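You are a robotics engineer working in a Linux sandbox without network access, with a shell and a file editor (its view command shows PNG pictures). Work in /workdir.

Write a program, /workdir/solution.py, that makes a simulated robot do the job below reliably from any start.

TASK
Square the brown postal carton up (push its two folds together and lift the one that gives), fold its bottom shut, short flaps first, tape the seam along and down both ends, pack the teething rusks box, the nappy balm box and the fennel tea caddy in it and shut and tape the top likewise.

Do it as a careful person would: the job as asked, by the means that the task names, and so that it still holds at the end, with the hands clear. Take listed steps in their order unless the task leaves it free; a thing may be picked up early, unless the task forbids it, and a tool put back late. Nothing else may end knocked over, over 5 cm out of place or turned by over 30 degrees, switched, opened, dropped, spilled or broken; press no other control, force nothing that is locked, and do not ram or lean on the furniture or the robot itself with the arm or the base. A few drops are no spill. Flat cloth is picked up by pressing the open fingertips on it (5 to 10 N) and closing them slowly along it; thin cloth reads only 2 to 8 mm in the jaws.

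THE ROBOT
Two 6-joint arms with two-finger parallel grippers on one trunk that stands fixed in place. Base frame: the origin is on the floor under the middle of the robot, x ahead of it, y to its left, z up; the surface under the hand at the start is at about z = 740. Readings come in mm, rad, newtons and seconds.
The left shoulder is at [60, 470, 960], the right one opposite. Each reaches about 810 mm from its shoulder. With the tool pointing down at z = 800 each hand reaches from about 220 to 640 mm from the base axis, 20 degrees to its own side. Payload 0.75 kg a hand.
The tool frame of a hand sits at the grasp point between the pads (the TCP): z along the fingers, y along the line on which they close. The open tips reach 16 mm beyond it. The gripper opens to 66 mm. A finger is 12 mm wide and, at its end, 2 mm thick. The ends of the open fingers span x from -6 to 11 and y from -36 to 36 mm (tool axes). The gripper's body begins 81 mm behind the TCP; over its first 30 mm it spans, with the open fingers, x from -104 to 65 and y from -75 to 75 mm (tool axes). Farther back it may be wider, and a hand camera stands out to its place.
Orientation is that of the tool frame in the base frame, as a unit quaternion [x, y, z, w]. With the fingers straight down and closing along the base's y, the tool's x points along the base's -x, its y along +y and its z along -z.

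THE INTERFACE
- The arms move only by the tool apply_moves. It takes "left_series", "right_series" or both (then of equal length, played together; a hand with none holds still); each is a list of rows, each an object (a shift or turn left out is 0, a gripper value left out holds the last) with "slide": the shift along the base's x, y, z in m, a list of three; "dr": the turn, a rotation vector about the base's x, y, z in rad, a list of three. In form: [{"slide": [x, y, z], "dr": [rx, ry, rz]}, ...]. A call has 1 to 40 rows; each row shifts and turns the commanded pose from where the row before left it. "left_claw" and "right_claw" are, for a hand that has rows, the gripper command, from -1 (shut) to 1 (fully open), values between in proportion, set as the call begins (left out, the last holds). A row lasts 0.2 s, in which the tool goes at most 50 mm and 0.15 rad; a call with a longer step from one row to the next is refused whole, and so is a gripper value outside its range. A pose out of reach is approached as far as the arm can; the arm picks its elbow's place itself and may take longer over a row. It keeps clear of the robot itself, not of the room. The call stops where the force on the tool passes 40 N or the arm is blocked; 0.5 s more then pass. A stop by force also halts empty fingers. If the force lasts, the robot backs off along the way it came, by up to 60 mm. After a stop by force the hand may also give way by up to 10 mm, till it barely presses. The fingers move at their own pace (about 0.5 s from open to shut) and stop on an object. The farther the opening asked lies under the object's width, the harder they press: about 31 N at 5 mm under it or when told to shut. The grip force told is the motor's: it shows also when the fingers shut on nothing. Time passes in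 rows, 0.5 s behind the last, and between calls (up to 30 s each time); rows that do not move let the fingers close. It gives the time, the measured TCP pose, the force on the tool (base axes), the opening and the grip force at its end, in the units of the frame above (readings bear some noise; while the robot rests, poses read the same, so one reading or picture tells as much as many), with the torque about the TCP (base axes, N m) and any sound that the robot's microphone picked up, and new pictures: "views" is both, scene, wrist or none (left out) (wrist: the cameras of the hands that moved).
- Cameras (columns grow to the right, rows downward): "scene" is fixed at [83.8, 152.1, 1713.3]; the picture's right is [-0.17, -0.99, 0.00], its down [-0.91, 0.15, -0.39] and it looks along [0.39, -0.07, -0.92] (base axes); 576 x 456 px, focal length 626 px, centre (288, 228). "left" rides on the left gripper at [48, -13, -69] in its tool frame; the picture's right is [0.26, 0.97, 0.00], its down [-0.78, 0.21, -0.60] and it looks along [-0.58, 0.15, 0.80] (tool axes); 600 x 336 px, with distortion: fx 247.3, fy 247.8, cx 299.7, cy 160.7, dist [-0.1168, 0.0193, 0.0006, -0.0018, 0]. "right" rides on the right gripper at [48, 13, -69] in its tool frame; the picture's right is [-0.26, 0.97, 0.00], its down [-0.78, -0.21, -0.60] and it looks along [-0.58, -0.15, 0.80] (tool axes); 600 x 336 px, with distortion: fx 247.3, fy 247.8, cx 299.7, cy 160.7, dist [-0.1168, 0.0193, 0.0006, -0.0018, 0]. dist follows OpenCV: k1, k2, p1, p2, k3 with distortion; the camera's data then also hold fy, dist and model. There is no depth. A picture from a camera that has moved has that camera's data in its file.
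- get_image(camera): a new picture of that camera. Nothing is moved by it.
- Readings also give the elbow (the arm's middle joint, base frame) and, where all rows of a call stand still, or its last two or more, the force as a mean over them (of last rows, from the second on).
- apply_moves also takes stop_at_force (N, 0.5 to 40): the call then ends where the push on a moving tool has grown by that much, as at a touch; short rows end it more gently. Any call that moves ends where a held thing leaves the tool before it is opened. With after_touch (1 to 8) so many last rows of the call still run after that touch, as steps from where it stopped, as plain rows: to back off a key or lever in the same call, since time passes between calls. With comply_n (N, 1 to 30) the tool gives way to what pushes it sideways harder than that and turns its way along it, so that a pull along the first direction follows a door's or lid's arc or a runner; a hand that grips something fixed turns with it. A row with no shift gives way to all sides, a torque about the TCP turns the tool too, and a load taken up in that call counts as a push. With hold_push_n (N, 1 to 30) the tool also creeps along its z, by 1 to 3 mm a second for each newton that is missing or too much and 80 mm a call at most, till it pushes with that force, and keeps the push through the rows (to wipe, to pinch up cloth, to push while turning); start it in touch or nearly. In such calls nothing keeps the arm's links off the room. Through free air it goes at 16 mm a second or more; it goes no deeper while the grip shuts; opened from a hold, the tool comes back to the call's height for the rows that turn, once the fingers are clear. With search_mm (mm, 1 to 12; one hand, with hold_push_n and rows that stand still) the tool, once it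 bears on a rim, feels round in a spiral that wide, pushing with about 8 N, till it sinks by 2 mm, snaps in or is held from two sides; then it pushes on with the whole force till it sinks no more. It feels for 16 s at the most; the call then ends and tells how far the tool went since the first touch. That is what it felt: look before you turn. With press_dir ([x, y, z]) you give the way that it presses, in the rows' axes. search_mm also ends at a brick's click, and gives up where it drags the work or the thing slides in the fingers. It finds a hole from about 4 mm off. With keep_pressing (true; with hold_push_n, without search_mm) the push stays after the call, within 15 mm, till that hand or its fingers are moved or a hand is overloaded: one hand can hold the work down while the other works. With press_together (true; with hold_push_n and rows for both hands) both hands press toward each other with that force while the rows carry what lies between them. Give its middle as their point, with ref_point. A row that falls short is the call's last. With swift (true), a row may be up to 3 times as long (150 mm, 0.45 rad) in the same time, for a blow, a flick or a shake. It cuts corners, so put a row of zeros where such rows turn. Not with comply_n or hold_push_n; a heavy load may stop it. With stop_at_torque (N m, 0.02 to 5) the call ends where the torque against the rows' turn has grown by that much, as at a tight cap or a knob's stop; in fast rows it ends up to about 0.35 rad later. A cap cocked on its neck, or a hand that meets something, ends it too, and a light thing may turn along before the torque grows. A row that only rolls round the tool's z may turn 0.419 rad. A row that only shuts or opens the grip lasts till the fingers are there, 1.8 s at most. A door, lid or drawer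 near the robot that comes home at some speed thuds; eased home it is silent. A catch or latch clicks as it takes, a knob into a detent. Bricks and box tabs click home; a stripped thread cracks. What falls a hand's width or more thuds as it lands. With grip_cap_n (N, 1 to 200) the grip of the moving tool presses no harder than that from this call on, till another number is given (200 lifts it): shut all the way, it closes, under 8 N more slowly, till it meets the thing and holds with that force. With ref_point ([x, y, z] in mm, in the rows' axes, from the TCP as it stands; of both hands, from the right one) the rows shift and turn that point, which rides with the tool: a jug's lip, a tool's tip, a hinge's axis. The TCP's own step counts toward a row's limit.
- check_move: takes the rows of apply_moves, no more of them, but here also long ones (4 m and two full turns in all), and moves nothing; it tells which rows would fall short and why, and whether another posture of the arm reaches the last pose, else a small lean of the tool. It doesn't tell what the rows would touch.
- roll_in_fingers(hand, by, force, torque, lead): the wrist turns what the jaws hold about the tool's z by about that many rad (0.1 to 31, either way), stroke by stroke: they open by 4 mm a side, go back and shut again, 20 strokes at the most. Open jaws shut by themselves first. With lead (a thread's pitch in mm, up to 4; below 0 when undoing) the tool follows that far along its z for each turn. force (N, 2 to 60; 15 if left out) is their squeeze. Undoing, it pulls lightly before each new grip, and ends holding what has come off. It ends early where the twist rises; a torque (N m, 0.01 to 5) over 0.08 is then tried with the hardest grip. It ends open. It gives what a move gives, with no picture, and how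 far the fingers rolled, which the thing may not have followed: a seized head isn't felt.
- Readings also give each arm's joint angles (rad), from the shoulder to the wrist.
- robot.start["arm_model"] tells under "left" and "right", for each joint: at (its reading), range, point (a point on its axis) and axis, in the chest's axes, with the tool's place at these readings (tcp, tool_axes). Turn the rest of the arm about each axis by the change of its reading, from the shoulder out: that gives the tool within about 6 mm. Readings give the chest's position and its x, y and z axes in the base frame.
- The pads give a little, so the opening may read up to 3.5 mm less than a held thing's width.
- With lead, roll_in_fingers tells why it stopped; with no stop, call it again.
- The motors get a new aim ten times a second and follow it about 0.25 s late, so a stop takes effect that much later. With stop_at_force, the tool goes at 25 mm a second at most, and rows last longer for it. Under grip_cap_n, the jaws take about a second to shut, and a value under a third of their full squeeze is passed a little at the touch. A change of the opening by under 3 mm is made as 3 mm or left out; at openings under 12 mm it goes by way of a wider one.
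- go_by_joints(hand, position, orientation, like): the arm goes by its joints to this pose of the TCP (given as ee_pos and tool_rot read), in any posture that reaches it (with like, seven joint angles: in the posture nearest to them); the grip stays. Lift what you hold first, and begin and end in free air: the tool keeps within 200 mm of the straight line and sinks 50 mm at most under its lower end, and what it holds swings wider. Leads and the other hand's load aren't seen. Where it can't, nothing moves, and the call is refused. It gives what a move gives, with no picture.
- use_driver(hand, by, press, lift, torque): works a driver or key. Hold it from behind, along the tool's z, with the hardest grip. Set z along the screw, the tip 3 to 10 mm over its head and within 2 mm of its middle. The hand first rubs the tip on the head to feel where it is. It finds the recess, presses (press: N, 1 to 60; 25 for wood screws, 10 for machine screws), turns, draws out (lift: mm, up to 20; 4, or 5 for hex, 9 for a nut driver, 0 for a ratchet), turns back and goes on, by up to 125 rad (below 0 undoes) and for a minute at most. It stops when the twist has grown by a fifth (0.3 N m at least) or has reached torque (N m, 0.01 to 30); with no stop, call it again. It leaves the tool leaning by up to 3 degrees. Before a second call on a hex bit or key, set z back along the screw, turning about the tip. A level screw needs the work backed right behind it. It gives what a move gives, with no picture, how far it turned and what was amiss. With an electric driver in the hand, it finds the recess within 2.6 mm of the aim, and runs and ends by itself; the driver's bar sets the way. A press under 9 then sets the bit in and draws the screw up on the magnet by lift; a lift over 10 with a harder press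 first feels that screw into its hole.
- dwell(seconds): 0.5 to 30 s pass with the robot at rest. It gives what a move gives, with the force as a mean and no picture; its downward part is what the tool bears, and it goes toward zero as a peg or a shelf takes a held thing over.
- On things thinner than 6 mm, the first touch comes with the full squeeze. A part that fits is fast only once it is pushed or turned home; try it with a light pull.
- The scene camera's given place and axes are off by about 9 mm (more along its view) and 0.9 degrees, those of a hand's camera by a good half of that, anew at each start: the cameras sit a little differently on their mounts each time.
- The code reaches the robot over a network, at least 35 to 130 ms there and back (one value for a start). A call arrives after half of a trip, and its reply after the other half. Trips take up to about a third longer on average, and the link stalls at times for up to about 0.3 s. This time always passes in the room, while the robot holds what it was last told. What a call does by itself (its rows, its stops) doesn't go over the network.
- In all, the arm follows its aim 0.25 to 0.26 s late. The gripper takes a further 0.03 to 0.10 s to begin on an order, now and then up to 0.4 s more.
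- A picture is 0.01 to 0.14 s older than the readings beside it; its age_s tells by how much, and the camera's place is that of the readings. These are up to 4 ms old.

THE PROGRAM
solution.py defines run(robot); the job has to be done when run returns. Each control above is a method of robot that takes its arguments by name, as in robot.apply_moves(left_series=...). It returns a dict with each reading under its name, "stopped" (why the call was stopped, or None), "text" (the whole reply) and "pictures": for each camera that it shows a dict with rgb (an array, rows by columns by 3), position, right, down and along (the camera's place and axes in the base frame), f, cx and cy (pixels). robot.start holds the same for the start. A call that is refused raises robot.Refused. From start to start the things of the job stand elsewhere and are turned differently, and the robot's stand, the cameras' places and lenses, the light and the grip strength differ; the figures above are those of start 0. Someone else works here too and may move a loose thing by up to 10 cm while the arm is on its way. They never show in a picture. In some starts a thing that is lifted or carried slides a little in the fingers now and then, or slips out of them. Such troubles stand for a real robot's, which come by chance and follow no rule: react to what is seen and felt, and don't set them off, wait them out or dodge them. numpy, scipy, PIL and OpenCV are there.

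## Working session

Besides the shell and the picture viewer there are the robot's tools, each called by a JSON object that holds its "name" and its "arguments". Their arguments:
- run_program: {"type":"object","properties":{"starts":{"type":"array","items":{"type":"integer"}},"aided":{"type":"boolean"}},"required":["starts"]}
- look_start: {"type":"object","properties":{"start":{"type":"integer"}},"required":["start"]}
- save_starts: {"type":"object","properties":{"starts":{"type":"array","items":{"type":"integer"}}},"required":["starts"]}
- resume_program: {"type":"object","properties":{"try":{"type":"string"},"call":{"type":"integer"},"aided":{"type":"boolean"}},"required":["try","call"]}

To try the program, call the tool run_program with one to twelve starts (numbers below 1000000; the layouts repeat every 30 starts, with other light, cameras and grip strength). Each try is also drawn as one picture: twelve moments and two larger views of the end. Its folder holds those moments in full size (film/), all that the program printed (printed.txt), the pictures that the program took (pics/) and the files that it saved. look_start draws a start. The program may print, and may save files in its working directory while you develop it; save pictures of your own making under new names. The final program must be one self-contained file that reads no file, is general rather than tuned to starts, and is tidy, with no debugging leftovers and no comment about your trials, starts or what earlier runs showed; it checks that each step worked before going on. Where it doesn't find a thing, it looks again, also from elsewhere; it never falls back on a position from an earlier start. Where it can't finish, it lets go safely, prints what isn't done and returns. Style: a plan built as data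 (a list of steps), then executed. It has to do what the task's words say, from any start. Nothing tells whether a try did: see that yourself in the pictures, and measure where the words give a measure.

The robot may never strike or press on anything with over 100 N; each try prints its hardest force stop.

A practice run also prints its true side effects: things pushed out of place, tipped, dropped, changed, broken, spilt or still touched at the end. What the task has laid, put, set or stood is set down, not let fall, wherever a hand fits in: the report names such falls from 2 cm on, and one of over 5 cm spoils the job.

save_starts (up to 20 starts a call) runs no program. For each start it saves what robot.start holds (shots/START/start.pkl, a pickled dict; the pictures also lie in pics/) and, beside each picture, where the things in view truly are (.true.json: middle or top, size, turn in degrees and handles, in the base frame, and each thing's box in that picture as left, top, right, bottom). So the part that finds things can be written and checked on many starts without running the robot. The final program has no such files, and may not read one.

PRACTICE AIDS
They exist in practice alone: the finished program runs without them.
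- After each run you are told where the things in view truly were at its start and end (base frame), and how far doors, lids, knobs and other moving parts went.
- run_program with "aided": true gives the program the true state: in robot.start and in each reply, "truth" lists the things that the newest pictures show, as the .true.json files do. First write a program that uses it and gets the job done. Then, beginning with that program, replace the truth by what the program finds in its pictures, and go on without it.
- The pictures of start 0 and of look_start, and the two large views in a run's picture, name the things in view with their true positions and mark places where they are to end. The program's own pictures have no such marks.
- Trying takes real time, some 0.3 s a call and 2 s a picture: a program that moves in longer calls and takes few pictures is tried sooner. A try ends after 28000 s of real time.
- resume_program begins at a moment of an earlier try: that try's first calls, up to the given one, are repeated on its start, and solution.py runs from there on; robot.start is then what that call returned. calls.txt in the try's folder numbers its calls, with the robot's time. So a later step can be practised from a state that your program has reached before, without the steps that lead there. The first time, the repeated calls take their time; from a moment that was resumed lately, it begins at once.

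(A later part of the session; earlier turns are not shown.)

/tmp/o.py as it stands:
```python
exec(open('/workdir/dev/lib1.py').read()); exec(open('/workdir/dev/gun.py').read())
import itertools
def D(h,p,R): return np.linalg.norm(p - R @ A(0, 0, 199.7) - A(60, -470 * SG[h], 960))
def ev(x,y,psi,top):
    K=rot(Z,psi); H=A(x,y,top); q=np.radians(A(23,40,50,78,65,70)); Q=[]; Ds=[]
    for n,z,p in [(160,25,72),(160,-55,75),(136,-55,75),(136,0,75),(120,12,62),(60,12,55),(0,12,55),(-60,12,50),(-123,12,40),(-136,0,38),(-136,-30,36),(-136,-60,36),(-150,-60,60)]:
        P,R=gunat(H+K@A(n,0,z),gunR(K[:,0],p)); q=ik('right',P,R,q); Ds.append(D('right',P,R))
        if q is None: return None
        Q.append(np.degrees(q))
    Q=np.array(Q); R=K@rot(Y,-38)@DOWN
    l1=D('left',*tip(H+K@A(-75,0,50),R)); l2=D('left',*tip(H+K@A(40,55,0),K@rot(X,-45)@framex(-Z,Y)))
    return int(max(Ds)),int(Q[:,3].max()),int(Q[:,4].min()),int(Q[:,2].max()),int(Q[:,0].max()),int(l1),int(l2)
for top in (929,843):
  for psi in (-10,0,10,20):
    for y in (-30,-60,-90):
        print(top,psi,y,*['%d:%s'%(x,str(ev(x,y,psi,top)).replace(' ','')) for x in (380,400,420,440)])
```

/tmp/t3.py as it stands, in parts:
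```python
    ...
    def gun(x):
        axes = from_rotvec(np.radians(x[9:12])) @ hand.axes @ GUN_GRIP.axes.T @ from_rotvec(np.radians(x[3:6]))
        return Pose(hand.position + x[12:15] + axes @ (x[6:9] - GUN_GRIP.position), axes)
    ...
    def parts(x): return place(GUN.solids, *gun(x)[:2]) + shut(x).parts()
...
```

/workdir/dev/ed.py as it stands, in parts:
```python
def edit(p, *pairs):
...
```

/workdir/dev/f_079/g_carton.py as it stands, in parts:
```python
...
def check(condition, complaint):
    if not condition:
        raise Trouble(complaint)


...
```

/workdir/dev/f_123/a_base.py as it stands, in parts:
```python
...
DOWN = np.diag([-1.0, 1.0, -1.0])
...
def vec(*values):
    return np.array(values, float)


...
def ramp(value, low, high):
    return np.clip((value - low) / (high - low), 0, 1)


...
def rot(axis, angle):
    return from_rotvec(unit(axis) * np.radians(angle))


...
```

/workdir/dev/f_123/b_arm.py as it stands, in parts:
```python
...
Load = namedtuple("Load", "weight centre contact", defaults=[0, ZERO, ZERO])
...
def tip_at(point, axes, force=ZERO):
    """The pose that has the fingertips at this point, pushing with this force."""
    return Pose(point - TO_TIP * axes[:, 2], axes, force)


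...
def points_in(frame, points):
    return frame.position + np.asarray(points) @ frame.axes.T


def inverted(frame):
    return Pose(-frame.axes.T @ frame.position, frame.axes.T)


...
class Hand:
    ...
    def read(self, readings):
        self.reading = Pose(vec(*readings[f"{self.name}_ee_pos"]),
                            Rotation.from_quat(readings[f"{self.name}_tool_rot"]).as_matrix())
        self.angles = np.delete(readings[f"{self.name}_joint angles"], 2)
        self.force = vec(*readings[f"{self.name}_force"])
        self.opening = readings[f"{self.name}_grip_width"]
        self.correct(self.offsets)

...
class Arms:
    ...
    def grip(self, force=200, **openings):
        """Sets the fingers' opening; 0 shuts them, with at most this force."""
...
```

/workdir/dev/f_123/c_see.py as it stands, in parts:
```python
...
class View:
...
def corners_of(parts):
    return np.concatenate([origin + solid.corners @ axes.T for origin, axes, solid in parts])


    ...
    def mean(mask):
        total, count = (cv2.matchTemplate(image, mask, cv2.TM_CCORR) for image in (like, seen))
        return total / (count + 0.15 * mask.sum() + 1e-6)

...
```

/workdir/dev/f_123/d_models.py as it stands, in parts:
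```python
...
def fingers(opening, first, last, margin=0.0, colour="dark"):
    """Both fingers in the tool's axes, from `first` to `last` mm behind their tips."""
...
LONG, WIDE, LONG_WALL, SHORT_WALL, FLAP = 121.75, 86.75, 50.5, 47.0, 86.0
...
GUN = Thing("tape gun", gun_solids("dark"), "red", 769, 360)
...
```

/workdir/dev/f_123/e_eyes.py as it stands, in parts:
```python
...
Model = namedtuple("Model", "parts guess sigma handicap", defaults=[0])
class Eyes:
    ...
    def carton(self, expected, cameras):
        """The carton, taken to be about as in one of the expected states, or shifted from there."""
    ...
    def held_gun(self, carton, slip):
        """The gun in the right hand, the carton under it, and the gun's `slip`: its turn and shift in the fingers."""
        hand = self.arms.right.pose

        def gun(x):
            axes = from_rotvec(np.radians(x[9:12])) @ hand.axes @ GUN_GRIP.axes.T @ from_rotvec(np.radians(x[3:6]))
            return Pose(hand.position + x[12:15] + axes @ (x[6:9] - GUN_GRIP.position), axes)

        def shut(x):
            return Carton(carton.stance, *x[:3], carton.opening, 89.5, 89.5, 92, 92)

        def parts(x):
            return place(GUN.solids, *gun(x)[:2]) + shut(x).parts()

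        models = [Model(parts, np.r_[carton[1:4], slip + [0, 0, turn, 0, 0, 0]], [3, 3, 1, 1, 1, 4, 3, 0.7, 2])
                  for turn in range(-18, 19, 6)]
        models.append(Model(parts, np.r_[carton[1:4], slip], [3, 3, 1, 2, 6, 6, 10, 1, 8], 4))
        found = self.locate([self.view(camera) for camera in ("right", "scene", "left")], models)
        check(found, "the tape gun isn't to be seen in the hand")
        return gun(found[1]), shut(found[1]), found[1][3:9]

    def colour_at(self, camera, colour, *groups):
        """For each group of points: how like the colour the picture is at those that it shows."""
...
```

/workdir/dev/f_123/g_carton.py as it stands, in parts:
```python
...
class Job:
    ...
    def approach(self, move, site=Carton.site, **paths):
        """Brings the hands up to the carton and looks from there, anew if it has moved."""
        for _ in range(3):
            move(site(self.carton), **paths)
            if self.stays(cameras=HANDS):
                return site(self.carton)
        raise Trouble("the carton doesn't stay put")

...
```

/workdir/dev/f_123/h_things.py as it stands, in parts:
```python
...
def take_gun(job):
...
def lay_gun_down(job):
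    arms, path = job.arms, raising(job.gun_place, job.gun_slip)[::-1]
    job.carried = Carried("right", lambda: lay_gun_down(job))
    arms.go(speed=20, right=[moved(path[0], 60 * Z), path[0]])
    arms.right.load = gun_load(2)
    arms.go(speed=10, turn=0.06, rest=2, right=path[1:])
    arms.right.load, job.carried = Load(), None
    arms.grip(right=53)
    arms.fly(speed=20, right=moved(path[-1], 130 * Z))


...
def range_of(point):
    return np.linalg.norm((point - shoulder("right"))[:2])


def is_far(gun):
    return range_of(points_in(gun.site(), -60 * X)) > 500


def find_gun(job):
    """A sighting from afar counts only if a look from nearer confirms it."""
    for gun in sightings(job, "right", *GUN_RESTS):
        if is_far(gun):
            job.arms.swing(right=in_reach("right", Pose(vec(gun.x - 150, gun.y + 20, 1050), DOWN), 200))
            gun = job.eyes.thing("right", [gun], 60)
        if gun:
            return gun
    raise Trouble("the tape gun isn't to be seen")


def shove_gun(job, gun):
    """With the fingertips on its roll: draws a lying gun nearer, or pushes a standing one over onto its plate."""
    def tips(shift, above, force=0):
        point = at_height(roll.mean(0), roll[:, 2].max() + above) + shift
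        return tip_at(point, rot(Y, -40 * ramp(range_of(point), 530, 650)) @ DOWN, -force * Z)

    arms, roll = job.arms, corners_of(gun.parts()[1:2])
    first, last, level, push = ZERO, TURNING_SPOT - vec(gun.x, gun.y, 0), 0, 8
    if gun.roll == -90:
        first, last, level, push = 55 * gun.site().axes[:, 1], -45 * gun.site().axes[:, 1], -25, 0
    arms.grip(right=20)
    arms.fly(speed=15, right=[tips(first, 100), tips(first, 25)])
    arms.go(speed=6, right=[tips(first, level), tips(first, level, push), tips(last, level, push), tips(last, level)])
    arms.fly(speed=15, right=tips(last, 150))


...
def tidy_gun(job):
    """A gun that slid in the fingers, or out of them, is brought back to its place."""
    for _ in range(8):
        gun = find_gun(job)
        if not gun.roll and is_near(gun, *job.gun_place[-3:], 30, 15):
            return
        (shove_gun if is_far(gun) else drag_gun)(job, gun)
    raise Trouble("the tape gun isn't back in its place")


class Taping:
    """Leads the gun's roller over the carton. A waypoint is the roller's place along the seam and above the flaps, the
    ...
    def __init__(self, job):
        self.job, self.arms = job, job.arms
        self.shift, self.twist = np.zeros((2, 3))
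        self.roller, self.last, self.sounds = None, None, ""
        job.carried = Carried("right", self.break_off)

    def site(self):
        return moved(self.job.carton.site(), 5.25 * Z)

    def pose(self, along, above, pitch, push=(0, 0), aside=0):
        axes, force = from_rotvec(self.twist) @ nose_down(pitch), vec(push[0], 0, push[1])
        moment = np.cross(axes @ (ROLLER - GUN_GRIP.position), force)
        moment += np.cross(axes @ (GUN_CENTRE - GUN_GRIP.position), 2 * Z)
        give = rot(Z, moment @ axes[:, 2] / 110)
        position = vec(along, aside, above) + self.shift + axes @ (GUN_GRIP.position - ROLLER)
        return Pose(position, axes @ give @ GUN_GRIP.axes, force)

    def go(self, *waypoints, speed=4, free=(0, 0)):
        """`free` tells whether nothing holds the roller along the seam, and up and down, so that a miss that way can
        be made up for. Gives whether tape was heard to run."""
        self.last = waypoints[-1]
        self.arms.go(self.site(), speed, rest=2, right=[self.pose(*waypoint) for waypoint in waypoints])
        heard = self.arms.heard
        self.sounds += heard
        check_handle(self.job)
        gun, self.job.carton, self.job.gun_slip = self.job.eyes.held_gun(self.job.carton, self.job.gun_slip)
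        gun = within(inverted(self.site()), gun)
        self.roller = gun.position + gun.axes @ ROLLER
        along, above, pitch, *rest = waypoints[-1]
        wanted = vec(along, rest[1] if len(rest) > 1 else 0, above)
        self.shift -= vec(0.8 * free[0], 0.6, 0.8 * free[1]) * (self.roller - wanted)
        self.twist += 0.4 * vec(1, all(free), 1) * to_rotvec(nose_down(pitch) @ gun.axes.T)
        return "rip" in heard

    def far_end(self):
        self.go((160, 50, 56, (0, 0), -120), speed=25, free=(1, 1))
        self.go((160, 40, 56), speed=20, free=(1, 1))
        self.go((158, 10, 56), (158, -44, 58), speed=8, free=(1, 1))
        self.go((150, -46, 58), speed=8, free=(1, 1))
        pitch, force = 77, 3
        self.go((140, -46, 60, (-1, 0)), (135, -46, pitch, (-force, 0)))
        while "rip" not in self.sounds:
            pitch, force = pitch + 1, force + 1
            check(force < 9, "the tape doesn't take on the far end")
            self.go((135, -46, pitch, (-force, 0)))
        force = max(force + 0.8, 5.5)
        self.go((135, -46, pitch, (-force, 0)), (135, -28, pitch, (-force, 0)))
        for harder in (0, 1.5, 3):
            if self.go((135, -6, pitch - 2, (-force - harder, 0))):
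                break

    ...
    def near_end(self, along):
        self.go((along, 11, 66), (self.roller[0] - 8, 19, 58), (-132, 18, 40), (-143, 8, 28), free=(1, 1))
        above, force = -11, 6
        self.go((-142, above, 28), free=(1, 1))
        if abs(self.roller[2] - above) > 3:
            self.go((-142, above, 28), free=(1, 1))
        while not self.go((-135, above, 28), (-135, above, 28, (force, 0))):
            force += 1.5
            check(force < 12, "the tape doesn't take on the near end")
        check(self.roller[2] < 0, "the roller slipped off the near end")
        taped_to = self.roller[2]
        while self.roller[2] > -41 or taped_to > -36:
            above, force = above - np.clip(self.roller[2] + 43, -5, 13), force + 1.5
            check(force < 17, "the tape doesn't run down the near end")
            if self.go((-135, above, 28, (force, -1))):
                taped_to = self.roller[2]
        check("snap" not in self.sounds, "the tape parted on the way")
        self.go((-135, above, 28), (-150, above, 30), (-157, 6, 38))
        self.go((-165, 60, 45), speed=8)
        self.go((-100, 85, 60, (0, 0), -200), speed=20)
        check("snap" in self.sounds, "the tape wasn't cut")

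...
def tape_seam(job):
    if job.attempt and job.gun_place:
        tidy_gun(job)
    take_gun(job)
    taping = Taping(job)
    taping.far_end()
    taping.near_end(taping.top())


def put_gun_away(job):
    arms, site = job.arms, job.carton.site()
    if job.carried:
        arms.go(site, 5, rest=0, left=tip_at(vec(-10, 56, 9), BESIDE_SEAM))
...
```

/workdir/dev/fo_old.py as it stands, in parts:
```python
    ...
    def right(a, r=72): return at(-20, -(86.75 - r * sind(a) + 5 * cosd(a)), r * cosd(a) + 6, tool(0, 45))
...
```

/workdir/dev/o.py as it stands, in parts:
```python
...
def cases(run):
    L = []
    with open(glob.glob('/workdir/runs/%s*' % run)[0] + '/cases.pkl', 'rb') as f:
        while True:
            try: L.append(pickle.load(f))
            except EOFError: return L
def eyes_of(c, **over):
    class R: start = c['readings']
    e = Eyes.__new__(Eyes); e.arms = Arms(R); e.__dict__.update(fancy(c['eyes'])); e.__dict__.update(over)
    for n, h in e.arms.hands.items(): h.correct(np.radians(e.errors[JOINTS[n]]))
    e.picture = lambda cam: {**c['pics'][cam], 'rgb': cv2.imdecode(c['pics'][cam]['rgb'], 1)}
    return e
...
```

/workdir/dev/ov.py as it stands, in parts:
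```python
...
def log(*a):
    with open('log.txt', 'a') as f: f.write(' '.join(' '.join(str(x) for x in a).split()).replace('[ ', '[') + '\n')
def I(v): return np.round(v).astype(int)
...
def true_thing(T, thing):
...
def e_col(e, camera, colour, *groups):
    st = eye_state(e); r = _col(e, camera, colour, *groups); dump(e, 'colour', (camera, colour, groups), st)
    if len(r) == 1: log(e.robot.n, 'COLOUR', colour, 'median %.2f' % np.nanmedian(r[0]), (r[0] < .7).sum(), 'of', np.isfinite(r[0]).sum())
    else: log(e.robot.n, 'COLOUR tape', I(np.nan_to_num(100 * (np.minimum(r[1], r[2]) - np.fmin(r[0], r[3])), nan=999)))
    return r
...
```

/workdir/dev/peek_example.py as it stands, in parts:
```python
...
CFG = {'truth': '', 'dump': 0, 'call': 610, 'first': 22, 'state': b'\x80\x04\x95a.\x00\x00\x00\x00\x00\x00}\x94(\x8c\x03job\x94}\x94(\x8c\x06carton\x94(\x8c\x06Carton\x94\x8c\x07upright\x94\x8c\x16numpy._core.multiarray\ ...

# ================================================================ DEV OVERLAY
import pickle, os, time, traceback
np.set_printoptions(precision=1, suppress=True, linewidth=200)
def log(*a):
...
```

```bash
cd /workdir; cat > /tmp/e1.py <<'E'
exec(open('dev/ed.py').read())
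edit('dev/f/e_eyes.py', '''        models.append(Model(parts, np.r_[carton[1:4], slip], [3, 3, 1, 2, 6, 6, 10, 1, 8], 4))
''', '''        models += [Model(parts, np.r_[carton[1:4], slip - [0, 0, 0, 0, 0, slid]], [3, 3, 1, 2, 5, 6, 10, 1, 5], 4)
                   for slid in (0, 10, 20)]
''')
edit('dev/f/h_things.py', '''        self.roller, self.last, self.sounds = None, None, ""
''', '''        self.roller, self.last, self.sounds, self.laid = None, None, "", False
''', '''        self.last = waypoints[-1]
''', '''        check(self.laid or "snap" not in self.sounds, "the tape parted on the way")
        self.last = waypoints[-1]
''', '''    def far_end(self):
        self.go((160, 50, 56, (0, 0), -120), speed=25, free=(1, 1))
''', '''    def approach(self):
        """Gives whether the handle still sits deep enough in the fingers."""
        self.go((160, 50, 56, (0, 0), -120), speed=25, free=(1, 1))
        return self.job.gun_slip[5] > -12

    def far_end(self):
''', '''        check("snap" not in self.sounds, "the tape parted on the way")
        self.go((-135, above, 28), (-150''', '''        self.laid = True
        self.go((-135, above, 28), (-150''', '''    if job.attempt and job.gun_place:
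        tidy_gun(job)
    take_gun(job)
    taping = Taping(job)
    taping.far_end()
''', '''    if job.attempt and job.gun_place:
        tidy_gun(job)
    for grips_left in (2, 1, 0):
        take_gun(job)
        taping = Taping(job)
        if taping.approach() or not grips_left:
            break
        lay_gun_down(job)
        tidy_gun(job)
    taping.far_end()
''')
E
cat dev/ed.py; python3 /tmp/e1.py; sed -n 1,140p dev/f/g_carton.py; cat dev/B; cat dev/G
```

```text
def edit(p, *pairs):
    p='/workdir/dev/f/'+p if '/' not in p else p; s=open(p).read()
    for a,b in zip(pairs[::2],pairs[1::2]):
        if isinstance(a,tuple):
            i=s.index(a[0]); j=s.index(a[1],i) if a[1] else len(s); s=s[:i]+b+s[j:]
        else:
            assert s.count(a)==1,(p,a,s.count(a)); s=s.replace(a,b)
    open(p,'w').write(s)
# ---------------------------------------------------------------- the job's state

CLEAR = {"left": Pose(vec(280, 300, 1000), DOWN), "right": Pose(vec(300, -380, 1000), DOWN)}

Carried = namedtuple("Carried", "hand put_back")


class Job:
    def __init__(self, robot):
        self.arms = Arms(robot)
        self.eyes = Eyes(robot, self.arms)
        self.carton = Carton("lying", 400, 30, -90, 2)
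        self.mishaps = Trouble, robot.Refused
        self.attempt, self.might_be = 0, []
        self.carried = self.gun_place = self.gun_slip = None
        self.brought = set()

    def look(self, *expected, cameras=()):
        self.carton = self.eyes.carton(expected or [self.carton], cameras)
        return self.carton

    def stays(self, *expected, cameras=()):
        """Looks whether the carton is still where it was."""
        before = self.carton
        return is_near(self.look(*expected, cameras=cameras), *before[1:4], 15, 6)

    def approach(self, move, site=Carton.site, **paths):
        """Brings the hands up to the carton and looks from there, anew if it has moved."""
        for _ in range(3):
            move(site(self.carton), **paths)
            if self.stays(cameras=HANDS):
                return site(self.carton)
        raise Trouble("the carton doesn't stay put")

    def stand_clear(self):
        self.arms.swing(**CLEAR)

    def take_stock(self):
        """After a mishap the carton may rest another way, and its walls and flaps may stand at any angle."""
        def variants(carton):
            if carton.stance == "lying":
                return [carton._replace(opening=angle) for angle in (2, 15, 30, 50, 70, 88)]
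            return [carton._replace(left=angle, right=angle) for angle in (-25, 0, 20, 50, 88)]

        self.arms.grip(left=OPEN, right=OPEN)
        self.arms.swing(**both(lambda side: Pose(vec(360, 240 * side - 50, 1060), axes_zx(-Z, side * Y))))
        others = [variant for carton in (self.carton, *self.might_be) for variant in variants(carton)]
        carton = self.look(self.carton, *others, cameras=HANDS)
        for flap in Carton._fields[-4:] if carton.stance != "lying" else ():
            others = [carton._replace(**{flap: angle}) for angle in (-15, 20, 55, 90)]
            carton = self.look(carton, *others, cameras=HANDS)

    def put_back(self):
        """Returns what is still in the fingers to where it came from."""
        for _ in range(3):
            self.arms.wait(1)
            if self.carried and self.arms.hands[self.carried.hand].opening > 10:
                with suppress(*self.mishaps):
                    self.carried.put_back()
        self.carried = None

    def let_go(self):
        """Eases off, draws the fingers back and takes the hands away."""
        hands = self.arms.hands
        self.arms.left.holds = self.arms.right.holds = False
        self.arms.right.load = Load()
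        self.arms.go(speed=4, **{name: hand.goal._replace(force=ZERO) for name, hand in hands.items()})
        self.arms.grip(**{name: max(hand.opening, 40) for name, hand in hands.items()})
        backed = {name: moved(hand.goal, 10 * Z - 40 * hand.goal.axes[:, 2]) for name, hand in hands.items()}
        self.arms.fly(speed=12, **{name: [pose, in_reach(name, moved(pose, max(0, 1090 - pose.position[2]) * Z), 200)]
                                   for name, pose in backed.items()})


def survey(job):
    """Finds the flat carton. The hands' cameras then view it two ways, which shows how cameras and joints sit."""
    job.stand_clear()
    job.eyes.calibrate()
    job.look()
    job.approach(job.arms.fly, **both(lambda side: Pose(vec(85 - 225 * side, -10, 270), axes_zx(-Z, -side * X))))
    job.approach(job.arms.fly, **both(lambda side: Pose(vec(85 - 155 * side, -130, 240), rot(Z, 90) @ DOWN)))


# ---------------------------------------------------------------- squaring up

FLAT_PLACE, SQUARING_PLACE = (315, 20, -90), (410, -60, -90)


def drag_into_reach(job):
    """Draws the flat carton clear of the other things, with the fingertips pressed on it."""
    arms, depth = job.arms, dict.fromkeys(HANDS, 0)

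    def press(side, above=0, force=0):
        height = (9.7 + depth["left"] if side > 0 else 13.7 + depth["right"]) + above
        return tip_at(vec(85 - 135 * side, -28, height), axes_zx(-Z, -Y), -force * Z)

    if job.carton.opening > 12 or is_near(job.carton, *FLAT_PLACE, 20, 6):
        return
    arms.grip(left=0, right=0)
    site = job.approach(arms.fly, **both(press, [70]))
    arms.fly(site, **both(press, [20]))
    depth = arms.touch(site, **both(press))
    goal = Carton("lying", *FLAT_PLACE, 2)
    frames = [between(site, goal.site(), t) for t in np.linspace(0, 1, 6)]
    arms.go(speed=10, rest=2, **carried(both(press, [0, 8]), frames))
    arms.go(goal.site(), 4, **both(press, [0], [15]))
    arms.fly(goal.site(), **both(press, [90]))
    check(is_near(job.look(goal), *FLAT_PLACE, 35, 10), "the flat carton didn't come along")


def carried(grips, frames):
    return {name: [within(frame, grip[-1]) for frame in frames] for name, grip in grips.items()}


def slanted(side, tilt):
    """Fingers that point down and toward the lying carton's middle, and close along its length."""
    return axes_zx(side * sind(tilt) * X - cosd(tilt) * Z, -Y)


class Squaring:
    """The left fingers stand on the table as a stop for the one fold; the right ones push the other fold toward it
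    and lift it along its arc."""

    def __init__(self, job):
        self.job, self.arms = job, job.arms
        self.stop, self.fold = vec(-135, -15, 1.9), vec(292, -15, 0.75)
        self.site, self.opening = job.carton.site(), 2

    def tip(self, hand):
        return self.site.axes.T @ (hand.tip - self.site.position)

    def arc(self, opening):
        return self.fold + 170 * vec(cosd(opening) - 1, 0, sind(opening) - sind(2))

    def backstop(self, force=0, tilt=22, above=0):
        push = max(force / 2, force - 6) * X - min(force, 13) * (above == 0) * Z
        return tip_at(self.stop + above * Z, slanted(1, tilt), push)

    def push(self, opening, force, tilt, below=0):
        toward_stop = -unit(vec(240 + 170 * cosd(opening), 0, 170 * sind(opening)))
        return tip_at(self.arc(opening) - below * Z, slanted(-1, tilt), force * toward_stop)
#!/usr/bin/env python3
# B [truth=ctg] [until=N] [halt=1] [dump=0] [from=RUNDIR:STEP[:k]] | B final : build solution.py
import sys, glob, pickle, py_compile
src = ''.join(open(f).read().rstrip() + '\n\n\n' for f in sorted(glob.glob('/workdir/dev/f/*.py'))).rstrip() + '\n'
if sys.argv[1:] != ['final']:
    C = dict(truth='')
    for a in sys.argv[1:]:
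        k, v = a.split('='); C[k] = int(v) if v.isdigit() else v
    if 'fault' in C:   # fault=31@2:23,3:10/32@...
        def home(n):
            R = pickle.loads(pickle.load(open(sorted(glob.glob('/workdir/runs/*_start%s/steps.pkl' % n))[-1], 'rb'))[2])['readings']; return list(R['left_ee_pos']) + list(R['right_ee_pos'])
        C['fault'] = [(home(k.split('@')[0]), dict(tuple(map(int, f.split(':'))) for f in k.split('@')[1].split(','))) for k in C['fault'].split('/')]
    if 'from' in C:
        d, step, *k = C.pop('from').split(':'); L = []
        with open(glob.glob('/workdir/runs/%s*' % d)[0] + '/steps.pkl', 'rb') as f:
            while True:
                try: L.append(pickle.load(f))
                except EOFError: break
        C['call'], C['first'], C['state'] = [l for l in L if l[1] == int(step)][int(k[0]) if k else 0]; print('resume', glob.glob('/workdir/runs/%s*' % d)[0], 'call', C['call'])
    src += '\nCFG = %r\n' % C + open('/workdir/dev/ov.py').read()
open('/workdir/solution.py', 'w').write(src); py_compile.compile('/workdir/solution.py', doraise=True)
#!/bin/bash
grep -E "DROP|roll|TROUB|STOP|FAIL|UNSEEN|!!|HEARD|^> " runs/$1*/log.txt -h | sed 's/tape gun //' | cut -c1-120 | awk '!(/^!!/ && k++>3)' | awk '/UNSEEN/{u++; next} {if(u) printf("(%d unseen) ",u); u=0; print}'
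```

```bash
cd /workdir; cat > /tmp/e1.py <<'E'
exec(open('dev/ed.py').read())
edit('dev/f/h_things.py', '''def find_gun(job):
''', '''def gap_to(carton, point):
    return np.linalg.norm(np.maximum(0, np.abs(points_in(inverted(carton.site()), point)[:2]) - (LONG, WIDE)))


def find_gun(job):
''', '''draws a lying gun nearer, or pushes a standing one over onto its plate."""''', '''draws a lying gun into the open, or pushes a standing one onto its plate."""''',
'''        return tip_at(point, rot(Y, -40 * ramp(range_of(point), 530, 650)) @ DOWN, -force * Z)
''', '''        lean = rot(X, 35 * ramp(gap_to(job.carton, point), 130, 60)) @ rot(Y, -40 * ramp(range_of(point), 530, 650))
        return tip_at(point, lean @ DOWN, -force * Z)
''', '''        (shove_gun if is_far(gun) else drag_gun)(job, gun)
''', '''        cramped = gap_to(job.carton, points_in(gun.site(), -60 * X)) < 100
        (shove_gun if cramped or is_far(gun) else drag_gun)(job, gun)
''')
edit('dev/ov.py', '''    arms.right.load, job.carried = Load(), None
    arms.grip(right=rng''', '''    if CFG.get('beside'):
        tp = Taping(job); arms.go(tp.site(), 20, right=tp.pose(rng.uniform(40, 190), rng.uniform(-150, -100), rng.uniform(50, 66), aside=rng.uniform(-175, -135)))
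    arms.right.load, job.carried = Load(), None
    arms.grip(right=rng''')
E
python3 /tmp/e1.py; dev/B from=108_start158:9 drops=5 seed=40 beside=1 dump=0
```

```text
resume /workdir/runs/108_start158 call 151
```

{"name": "resume_program", "arguments": {"try": "108_start158", "call": 151, "aided": true}}

```text
start 158: the program ran to its end; ended at 540 s after 96 calls; force stops 0; side effects: none; picture: runs/124_start158/film.png
truly, at the start (base frame, mm): brown postal carton middle [434.0, 19.0, 742.0], turned -74.0 degrees; teething rusks box middle [552.0, 276.0, 779.0], turned -96.0 degrees; brown postal carton inside top [391.0, 6.0, 828.0], turned -74.0 degrees; nappy balm box middle [378.0, 293.0, 761.0], turned -92.0 degrees; fennel tea caddy middle [465.0, 284.0, 780.0], turned -96.0 degrees; brown postal carton back bottom flap middle [392.0, -171.0, 752.0], turned to 0.0 degrees (shut 90.0, open 0.0); brown postal carton front bottom flap middle [344.0, -8.0, 742.0], turned to 0.0 degrees (shut 90.0, open 0.0); brown postal carton left bottom flap middle [338.0, 27.0, 749.0], turned to 0.0 degrees (shut 90.0, open 0.0); cream goods tray middle [467.0, 284.0, 747.0], turned -96.0 degrees; brown postal carton back wall middle [482.0, -144.0, 752.0], turned to 178.0 degrees (shut 90.0, open 0.0); brown postal carton left wall middle [424.0, 52.0, 749.0], turned to 2.0 degrees (shut 90.0, open 0.0); brown postal carton back top flap middle [572.0, -118.0, 752.0], turned to 0.0 degrees (shut 90.0, open 0.0); brown postal carton front top flap middle [524.0, 45.0, 742.0], turned to 0.0 degrees (shut 90.0, open 0.0); brown postal carton left top flap middle [510.0, 78.0, 749.0], turned to 0.0 degrees (shut 90.0, open 0.0); red tape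 gun middle [405.0, -388.0, 769.0], turned 32.0 degrees; postal carton leaflet middle [758.0, -88.0, 873.0], turned -80.0 degrees
truly, at the end (base frame, mm): brown postal carton middle [371.0, 12.0, 876.0], turned -170.0 degrees; teething rusks box middle [552.0, 276.0, 779.0], turned -96.0 degrees; nappy balm box middle [378.0, 293.0, 761.0], turned -92.0 degrees; fennel tea caddy middle [465.0, 284.0, 780.0], turned -96.0 degrees; brown postal carton back bottom flap middle [389.0, -126.0, 953.0], turned to 53.5 degrees (shut 90.0, open 0.0); brown postal carton back wall middle [395.0, -160.0, 876.0], turned to 92.3 degrees (shut 90.0, open 0.0); brown postal carton front bottom flap middle [377.0, -22.0, 953.0], turned to 53.4 degrees (shut 90.0, open 0.0); brown postal carton right bottom flap middle [306.0, -89.0, 919.0], turned to 96.0 degrees (shut 90.0, open 0.0); brown postal carton right wall middle [263.0, -95.0, 876.0], turned to 87.7 degrees (shut 90.0, open 0.0); brown postal carton left bottom flap middle [461.0, -58.0, 918.0], turned to 96.6 degrees (shut 90.0, open 0.0); brown postal carton back top flap middle [395.0, -159.0, 783.0], turned to 1.3 degrees (shut 90.0, open 0.0); brown postal carton front top flap middle [371.0, 12.0, 783.0], turned to 0.2 degrees (shut 90.0, open 0.0); brown postal carton left wall middle [503.0, -53.0, 876.0], turned to 87.7 degrees (shut 90.0, open 0.0); cream goods tray middle [467.0, 284.0, 747.0], turned -96.0 degrees; brown postal carton right top flap middle [263.0, -95.0, 787.0], turned to 0.0 degrees (shut 90.0, open 0.0); brown postal carton left top flap middle [503.0, -53.0, 787.0], turned to -0.0 degrees (shut 90.0, open 0.0)
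truly, parts that move: brown postal carton back bottom flap turns from 90 (shut) to 0 (open) degrees: 0 at the start, 0 to 90.4 on the way, 53.5 at the end; brown postal carton front bottom flap turns from 90 (shut) to 0 (open) degrees: 0 at the start, 0 to 90.4 on the way, 53.4 at the end; brown postal carton left bottom flap turns from 90 (shut) to 0 (open) degrees: 0 at the start, 0 to 96.7 on the way, 96.6 at the end; brown postal carton back wall turns from 90 (shut) to 0 (open) degrees: 178 at the start, 92.2 to 178 on the way, 92.3 at the end; brown postal carton left wall turns from 90 (shut) to 0 (open) degrees: 2 at the start, 2 to 87.8 on the way, 87.7 at the end; brown postal carton back top flap turns from 90 (shut) to 0 (open) degrees: 0 at the start, 0 to 2.9 on the way, 1.3 at the end; brown postal carton front top flap turns from 90 (shut) to 0 (open) degrees: 0 at the start, -1 to 0.2 on the way, 0.2 at the end; brown postal carton left top flap turns from 90 (shut) to 0 (open) degrees: 0 at the start, 0 to 0 on the way, -0 at the end
Trying to tidy: the tape gun isn't to be seen.
Trying to tidy: the tape gun isn't to be seen.
Not done: tidy; drop; tidy; drop; tidy; drop; tidy; drop; tidy
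```

```bash
cd /workdir; cat runs/124*/log.txt | cut -c1-150 | head -50
```

```text
===== 9 drop_test call 151 t343
154 tape gun [405 -388 32] err [0.3 2.9 0.1]
157 tape gun [405 -388 32] err [-0.2 1.7 0.4]
159 tape gun [405 -388 32] err [-1.4 1.6 0.4]
161 tape gun [405 -388 32] err [-0.9 1.9 0.4]
DROPPED
===== 10 tidy_gun call 169 t377
172 tape gun [649 -151 -157] UNSEEN roll -90 None (90, 823.0, 891.0)
174 tape gun [649 -151 -157] UNSEEN roll -90 None (90, 823.0, 891.0)
176 tape gun [649 -151 -157] UNSEEN roll -90 None (90, 823.0, 891.0)
178 tape gun [649 -151 -157] UNSEEN roll -90 None (90, 823.0, 891.0)
180 tape gun [593 -181 -157] roll None -90 None
182 tape gun [649 -151 -157] UNSEEN
184 tape gun UNSEEN roll None None None
186 tape gun [649 -151 -157] UNSEEN roll -90 None (90, 823.0, 891.0)
TROUBLE the tape gun isn't to be seen
197 carton 3 inverted [383 -74 10 92 53 54 96 97] err [-2.5 1.6 -0.4] [0 1 1 0 1] 4.9s
200 carton 3 inverted [383 -74 10 92 53 54 96 97] err [-2.5 1.9 -0.5] [0 1 1 1 4] 4.8s
203 carton 3 inverted [383 -74 10 92 53 54 96 97] err [-2.4 2.3 -0.5] [0 1 1 2 6] 4.9s
206 carton 3 inverted [383 -74 10 92 53 54 96 97] err [-2.3 2.5 -0.5] [0 1 1 4 7] 4.8s
209 carton 3 inverted [383 -74 10 92 53 54 96 97] err [-2.4 2.7 -0.5] [0 1 1 3 8] 4.5s
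===== 10 tidy_gun call 209 t440
212 tape gun UNSEEN roll None None None
214 tape gun UNSEEN roll None None None
216 tape gun UNSEEN roll None None None
218 tape gun UNSEEN roll None None None
220 tape gun [649 -151 -157] UNSEEN roll -90 None (90, 823.0, 891.0)
222 tape gun UNSEEN roll None None None
224 tape gun UNSEEN roll None None None
TROUBLE the tape gun isn't to be seen
235 carton 3 inverted [383 -74 10 92 53 54 96 97] err [-2.7 2.6 -0.5] [0 1 1 3 8] 5.5s
238 carton 3 inverted [383 -74 10 92 53 54 96 97] err [-2.6 2.8 -0.5] [0 1 1 3 8] 4.7s
241 carton 3 inverted [383 -74 10 92 53 54 96 97] err [-2.5 3. -0.6] [0 1 1 3 8] 4.6s
244 carton 3 inverted [383 -74 10 92 53 54 96 97] err [-2.5 3.1 -0.5] [0 1 1 3 9] 4.2s
247 carton 3 inverted [383 -74 10 92 53 54 96 97] err [-2.5 3.2 -0.6] [0 1 1 3 10] 4.7s
===== END
```

View /workdir/runs/124_start158/film.png

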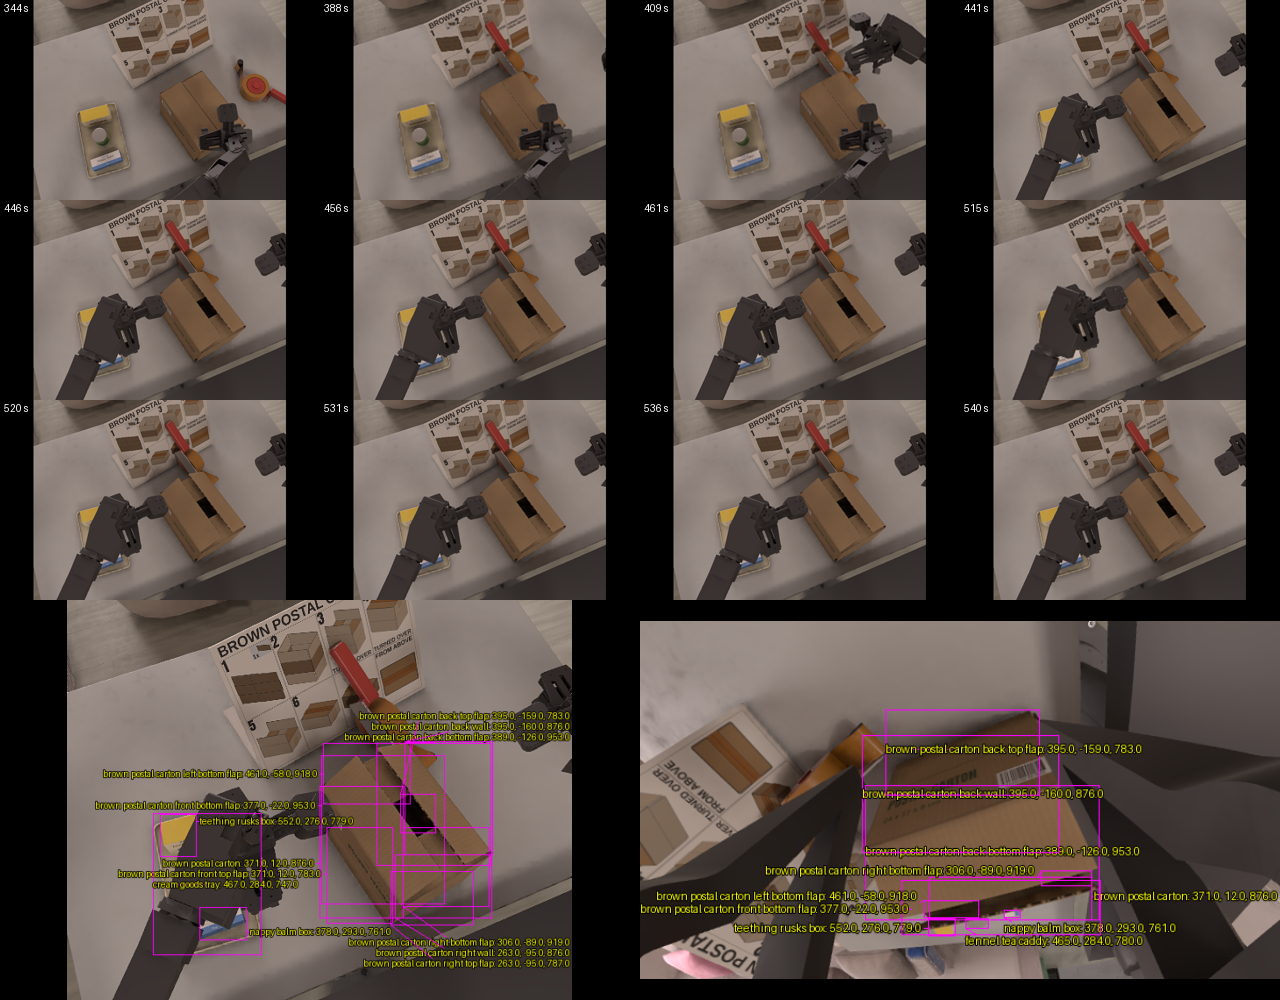

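```bash
cd /workdir; sed -i 's/rng.uniform(40, 190), rng.uniform(-150, -100), rng.uniform(50, 66)/rng.uniform(90, 160), rng.uniform(-165, -150), rng.uniform(25, 45)/' dev/ov.py; dev/B from=108_start158:9 drops=4 seed=41 beside=1 dump=0
```

```text
resume /workdir/runs/108_start158 call 151
```

{"name": "resume_program", "arguments": {"try": "108_start158", "call": 151, "aided": true}}

```text
start 158: the program ran to its end; ended at 787 s after 176 calls; force stops 0; side effects: none; picture: runs/125_start158/film.png
truly, at the start (base frame, mm): brown postal carton middle [434.0, 19.0, 742.0], turned -74.0 degrees; teething rusks box middle [552.0, 276.0, 779.0], turned -96.0 degrees; brown postal carton inside top [391.0, 6.0, 828.0], turned -74.0 degrees; nappy balm box middle [378.0, 293.0, 761.0], turned -92.0 degrees; fennel tea caddy middle [465.0, 284.0, 780.0], turned -96.0 degrees; brown postal carton back bottom flap middle [392.0, -171.0, 752.0], turned to 0.0 degrees (shut 90.0, open 0.0); brown postal carton front bottom flap middle [344.0, -8.0, 742.0], turned to 0.0 degrees (shut 90.0, open 0.0); brown postal carton left bottom flap middle [338.0, 27.0, 749.0], turned to 0.0 degrees (shut 90.0, open 0.0); cream goods tray middle [467.0, 284.0, 747.0], turned -96.0 degrees; brown postal carton back wall middle [482.0, -144.0, 752.0], turned to 178.0 degrees (shut 90.0, open 0.0); brown postal carton left wall middle [424.0, 52.0, 749.0], turned to 2.0 degrees (shut 90.0, open 0.0); brown postal carton back top flap middle [572.0, -118.0, 752.0], turned to 0.0 degrees (shut 90.0, open 0.0); brown postal carton front top flap middle [524.0, 45.0, 742.0], turned to 0.0 degrees (shut 90.0, open 0.0); brown postal carton left top flap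 middle [510.0, 78.0, 749.0], turned to 0.0 degrees (shut 90.0, open 0.0); red tape gun middle [405.0, -388.0, 769.0], turned 32.0 degrees; postal carton leaflet middle [758.0, -88.0, 873.0], turned -80.0 degrees
truly, at the end (base frame, mm): brown postal carton middle [371.0, 13.0, 876.0], turned -170.0 degrees; teething rusks box middle [552.0, 276.0, 779.0], turned -96.0 degrees; nappy balm box middle [378.0, 293.0, 761.0], turned -92.0 degrees; fennel tea caddy middle [465.0, 284.0, 780.0], turned -96.0 degrees; brown postal carton back bottom flap middle [389.0, -125.0, 953.0], turned to 53.5 degrees (shut 90.0, open 0.0); brown postal carton back wall middle [395.0, -159.0, 876.0], turned to 92.3 degrees (shut 90.0, open 0.0); brown postal carton front bottom flap middle [377.0, -22.0, 953.0], turned to 53.4 degrees (shut 90.0, open 0.0); brown postal carton right bottom flap middle [305.0, -89.0, 919.0], turned to 95.9 degrees (shut 90.0, open 0.0); brown postal carton right wall middle [263.0, -95.0, 876.0], turned to 87.7 degrees (shut 90.0, open 0.0); red tape gun middle [422.0, -227.0, 786.0], turned 12.0 degrees; brown postal carton left bottom flap middle [460.0, -58.0, 918.0], turned to 96.6 degrees (shut 90.0, open 0.0); brown postal carton back top flap middle [395.0, -159.0, 783.0], turned to 1.2 degrees (shut 90.0, open 0.0); brown postal carton front top flap middle [371.0, 12.0, 783.0], turned to 0.5 degrees (shut 90.0, open 0.0); brown postal carton left wall middle [503.0, -52.0, 876.0], turned to 87.7 degrees (shut 90.0, open 0.0); cream goods tray middle [467.0, 284.0, 747.0], turned -96.0 degrees; brown postal carton right top flap middle [263.0, -95.0, 787.0], turned to 0.0 degrees (shut 90.0, open 0.0)
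truly, parts that move: brown postal carton back bottom flap turns from 90 (shut) to 0 (open) degrees: 0 at the start, 0 to 90.4 on the way, 53.5 at the end; brown postal carton front bottom flap turns from 90 (shut) to 0 (open) degrees: 0 at the start, 0 to 90.4 on the way, 53.4 at the end; brown postal carton left bottom flap turns from 90 (shut) to 0 (open) degrees: 0 at the start, 0 to 96.7 on the way, 96.6 at the end; brown postal carton back wall turns from 90 (shut) to 0 (open) degrees: 178 at the start, 92.2 to 178 on the way, 92.3 at the end; brown postal carton left wall turns from 90 (shut) to 0 (open) degrees: 2 at the start, 2 to 87.8 on the way, 87.7 at the end; brown postal carton back top flap turns from 90 (shut) to 0 (open) degrees: 0 at the start, 0 to 2.8 on the way, 1.2 at the end; brown postal carton front top flap turns from 90 (shut) to 0 (open) degrees: 0 at the start, -1 to 0.5 on the way, 0.5 at the end; brown postal carton left top flap turns from 90 (shut) to 0 (open) degrees: 0 at the start, 0 to 0 on the way, 0 at the end
Trying to tidy: the tape gun isn't back in its place.
Trying to tidy: the tape gun isn't back in its place.
Not done: tidy; drop; tidy; drop; tidy; drop; tidy
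```

```bash
cd /workdir; dev/G 125
```

```text
DROPPED
172 [422 -227 12] err [-168.7 -41. -177.1] roll -90 -90 (90, 786.0, 758.0)
179 [422 -227 12] err [-168.7 -40.4 -177.4] roll -90 -90 (90, 786.0, 758.0)
186 [422 -227 12] err [-169. -40.1 -177.3] roll -90 -90 (90, 786.0, 758.0)
193 [422 -227 12] err [-177.4 -41.9 -177.1] roll -90 -90 (90, 786.0, 758.0)
200 [422 -227 12] err [-179.1 -42.3 -176.9] roll -90 -90 (90, 786.0, 758.0)
207 [422 -227 12] err [-169.1 -39.6 -177.2] roll -90 -90 (90, 786.0, 758.0)
214 [422 -227 12] err [-169.3 -39.3 -177.2] roll -90 -90 (90, 786.0, 758.0)
221 [422 -227 12] err [-169.2 -39.1 -177.1] roll -90 -90 (90, 786.0, 758.0)
TROUBLE the isn't back in its place
251 [422 -227 12] err [-168.8 -39.6 -177.1] roll -90 -90 (90, 786.0, 758.0)
258 [422 -227 12] err [-168.9 -39.8 -177. ] roll -90 -90 (90, 786.0, 758.0)
265 [422 -227 12] err [-181.3 -41.8 -177.2] roll -90 -90 (90, 786.0, 758.0)
272 [422 -227 12] err [-169.2 -39.1 -177. ] roll -90 -90 (90, 786.0, 758.0)
279 [422 -227 12] err [-169.2 -39. -177.1] roll -90 -90 (90, 786.0, 758.0)
286 [422 -227 12] err [-178.5 -40.4 -177.2] roll -90 -90 (90, 786.0, 758.0)
293 [422 -227 12] err [-178.5 -40.5 -177.1] roll -90 -90 (90, 786.0, 758.0)
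300 [422 -227 12] err [-180.9 -40.6 -177. ] roll -90 -90 (90, 786.0, 758.0)
TROUBLE the isn't back in its place
```

```bash
cd /workdir; ls runs/125*/pics | head -20; python3 - <<'E'
import cv2,glob,numpy as np
P=sorted(glob.glob('runs/125*/pics/*right.png')); print(len(P))
F=sorted(glob.glob('runs/125*/film/*')); print(F[:3])
a=cv2.imread(P[4]); b=cv2.imread(F[3]); b=cv2.resize(b,(424,336))
cv2.imwrite('pics/a.png',np.hstack([a,b]))
E
```

```text
183_left.json
183_left.png
186_right.json
186_right.png
189_right.json
189_right.png
191_right.json
191_right.png
193_right.json
193_right.png
205_right.json
205_right.png
213_right.json
213_right.png
221_right.json
221_right.png
229_right.json
229_right.png
237_right.json
237_right.png
30
['runs/125_start158/film/00_344s.png', 'runs/125_start158/film/01_387s.png', 'runs/125_start158/film/02_431s.png']
```

View /workdir/pics/a.png

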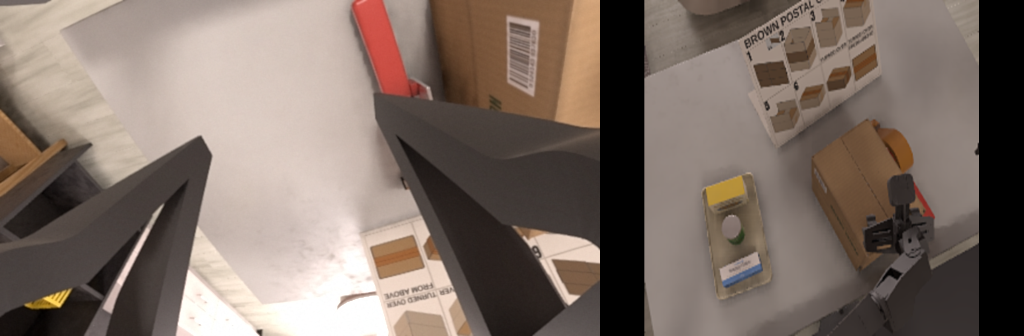

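```bash
cd /workdir; cat > /tmp/t2.py <<'E'
exec(open('/workdir/dev/o.py').read())
import glob
for d in sorted(glob.glob('/workdir/runs/12[0-3]*/cases.pkl')):
    run=d.split('/')[-2]; out=[]
    for C in [c for c in cases(run) if c['kind']=='thing' and len(c['args'][1])>1]:
        e=eyes_of(C); t=true_thing(C['T'],GUN)
        if not t: continue
        out.append(np.isfinite(e.colour_at('right','orange',corners_of(t.parts()[1:2]))[0]).mean())
    print(run, I(100*vec(*out)))
E
time python3 /tmp/t2.py
```

```text
120_start158 [100 100 100 100  80 100 100  30   8]
121_start158 [ 70 100 100 100 100 100 100 100 100 100 100 100 100 100 100  75 100 100 100 100 100 100 100 100 100 100 100 100 100 100 100 100 100 100 100 100 100 100 100 100 100 100 100 100 100 100 100  87 100
 100 100]
122_start135 [100 100]
122_start158 [100 100]
122_start164 [100 100]
122_start165 [100 100 100]
122_start166 [100 100]
122_start167 [100 100]
123_start168 [100 100]
123_start169 [100 100]
123_start176 [100 100]
123_start177 [100 100]
123_start180 [100 100]
123_start181 [100 100]
123_start182 [100 100]
123_start183 [30 30 30]
123_start184 [100 100 100 100]
123_start185 [100 100]
123_start186 [100 100]
123_start187 [100 100]
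real	0m5.628s
user	0m3.417s
sys	0m1.705s
```

```bash
cd /workdir; cat > /tmp/e1.py <<'E'
exec(open('dev/ed.py').read())
edit('dev/f/h_things.py', '''def find_gun(job):
    """A sighting from afar counts only if a look from nearer confirms it."""
''', '''def roll_of(gun):
    return corners_of(gun.parts()[1:2])


def find_gun(job):
    """A sighting counts only if the roll is in view, and one from afar only if a look from nearer confirms it."""
''', '''        if gun:
            return gun
''', '''        if gun and np.isfinite(job.eyes.colour_at("right", "orange", roll_of(gun))).mean() > 0.5:
            return gun
''', '''job.arms, corners_of(gun.parts()[1:2])''', '''job.arms, roll_of(gun)''')
edit('dev/ov.py', '''    if len(r) == 1: log(''', '''    if len(r) == 1 and colour == 'orange': pass
    elif len(r) == 1: log(''')
E
python3 /tmp/e1.py; dev/B from=108_start158:9 drops=4 seed=41 beside=1 dump=1
```

```text
resume /workdir/runs/108_start158 call 151
```

{"name": "resume_program", "arguments": {"try": "108_start158", "call": 151, "aided": true}}

```text
start 158: the program ran to its end; ended at 628 s after 146 calls; force stops 1, the hardest at 44 N; side effects: none; picture: runs/126_start158/film.png
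truly, at the start (base frame, mm): brown postal carton middle [434.0, 19.0, 742.0], turned -74.0 degrees; teething rusks box middle [552.0, 276.0, 779.0], turned -96.0 degrees; brown postal carton inside top [391.0, 6.0, 828.0], turned -74.0 degrees; nappy balm box middle [378.0, 293.0, 761.0], turned -92.0 degrees; fennel tea caddy middle [465.0, 284.0, 780.0], turned -96.0 degrees; brown postal carton back bottom flap middle [392.0, -171.0, 752.0], turned to 0.0 degrees (shut 90.0, open 0.0); brown postal carton front bottom flap middle [344.0, -8.0, 742.0], turned to 0.0 degrees (shut 90.0, open 0.0); brown postal carton left bottom flap middle [338.0, 27.0, 749.0], turned to 0.0 degrees (shut 90.0, open 0.0); cream goods tray middle [467.0, 284.0, 747.0], turned -96.0 degrees; brown postal carton back wall middle [482.0, -144.0, 752.0], turned to 178.0 degrees (shut 90.0, open 0.0); brown postal carton left wall middle [424.0, 52.0, 749.0], turned to 2.0 degrees (shut 90.0, open 0.0); brown postal carton back top flap middle [572.0, -118.0, 752.0], turned to 0.0 degrees (shut 90.0, open 0.0); brown postal carton front top flap middle [524.0, 45.0, 742.0], turned to 0.0 degrees (shut 90.0, open 0.0); brown postal carton left top flap middle [510.0, 78.0, 749.0], turned to 0.0 degrees (shut 90.0, open 0.0); red tape gun middle [405.0, -388.0, 769.0], turned 32.0 degrees; postal carton leaflet middle [758.0, -88.0, 873.0], turned -80.0 degrees
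truly, at the end (base frame, mm): brown postal carton middle [368.0, 46.0, 876.0], turned -169.0 degrees; teething rusks box middle [552.0, 276.0, 779.0], turned -96.0 degrees; nappy balm box middle [378.0, 293.0, 761.0], turned -92.0 degrees; fennel tea caddy middle [465.0, 284.0, 780.0], turned -96.0 degrees; brown postal carton front bottom flap middle [374.0, 12.0, 953.0], turned to 53.3 degrees (shut 90.0, open 0.0); brown postal carton back bottom flap middle [393.0, -90.0, 953.0], turned to 53.5 degrees (shut 90.0, open 0.0); brown postal carton back wall middle [400.0, -124.0, 876.0], turned to 90.6 degrees (shut 90.0, open 0.0); brown postal carton left bottom flap middle [461.0, -23.0, 918.0], turned to 96.4 degrees (shut 90.0, open 0.0); brown postal carton right bottom flap middle [306.0, -55.0, 919.0], turned to 95.9 degrees (shut 90.0, open 0.0); red tape gun middle [412.0, -205.0, 786.0], turned 13.0 degrees; brown postal carton right wall middle [264.0, -63.0, 876.0], turned to 89.4 degrees (shut 90.0, open 0.0); brown postal carton front top flap middle [367.0, 47.0, 783.0], turned to 0.1 degrees (shut 90.0, open 0.0); brown postal carton back top flap middle [401.0, -129.0, 783.0], turned to -6.1 degrees (shut 90.0, open 0.0); cream goods tray middle [467.0, 284.0, 747.0], turned -96.0 degrees; brown postal carton right top flap middle [264.0, -62.0, 786.0], turned to -0.1 degrees (shut 90.0, open 0.0); brown postal carton left top flap middle [503.0, -15.0, 786.0], turned to 0.8 degrees (shut 90.0, open 0.0)
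truly, parts that move: brown postal carton back bottom flap turns from 90 (shut) to 0 (open) degrees: 0 at the start, 0 to 90.4 on the way, 53.5 at the end; brown postal carton front bottom flap turns from 90 (shut) to 0 (open) degrees: 0 at the start, 0 to 90.4 on the way, 53.3 at the end; brown postal carton left bottom flap turns from 90 (shut) to 0 (open) degrees: 0 at the start, 0 to 96.7 on the way, 96.4 at the end; brown postal carton back wall turns from 90 (shut) to 0 (open) degrees: 178 at the start, 90.4 to 178 on the way, 90.6 at the end; brown postal carton left wall turns from 90 (shut) to 0 (open) degrees: 2 at the start, 2 to 89.6 on the way, 89.4 at the end; brown postal carton back top flap turns from 90 (shut) to 0 (open) degrees: 0 at the start, -17.9 to 2.5 on the way, -6.1 at the end; brown postal carton front top flap turns from 90 (shut) to 0 (open) degrees: 0 at the start, -1 to 0.6 on the way, 0.1 at the end; brown postal carton left top flap turns from 90 (shut) to 0 (open) degrees: 0 at the start, 0 to 0.8 on the way, 0.8 at the end
Trying to tidy: the tape gun isn't to be seen.
Trying to tidy: stopped in row 2 (right hand): the force on the tool passed its limit at 44 N (the readings are from after the stop); the commanded pose is now the measured one.
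Not done: tidy; drop; tidy; drop; tidy
```

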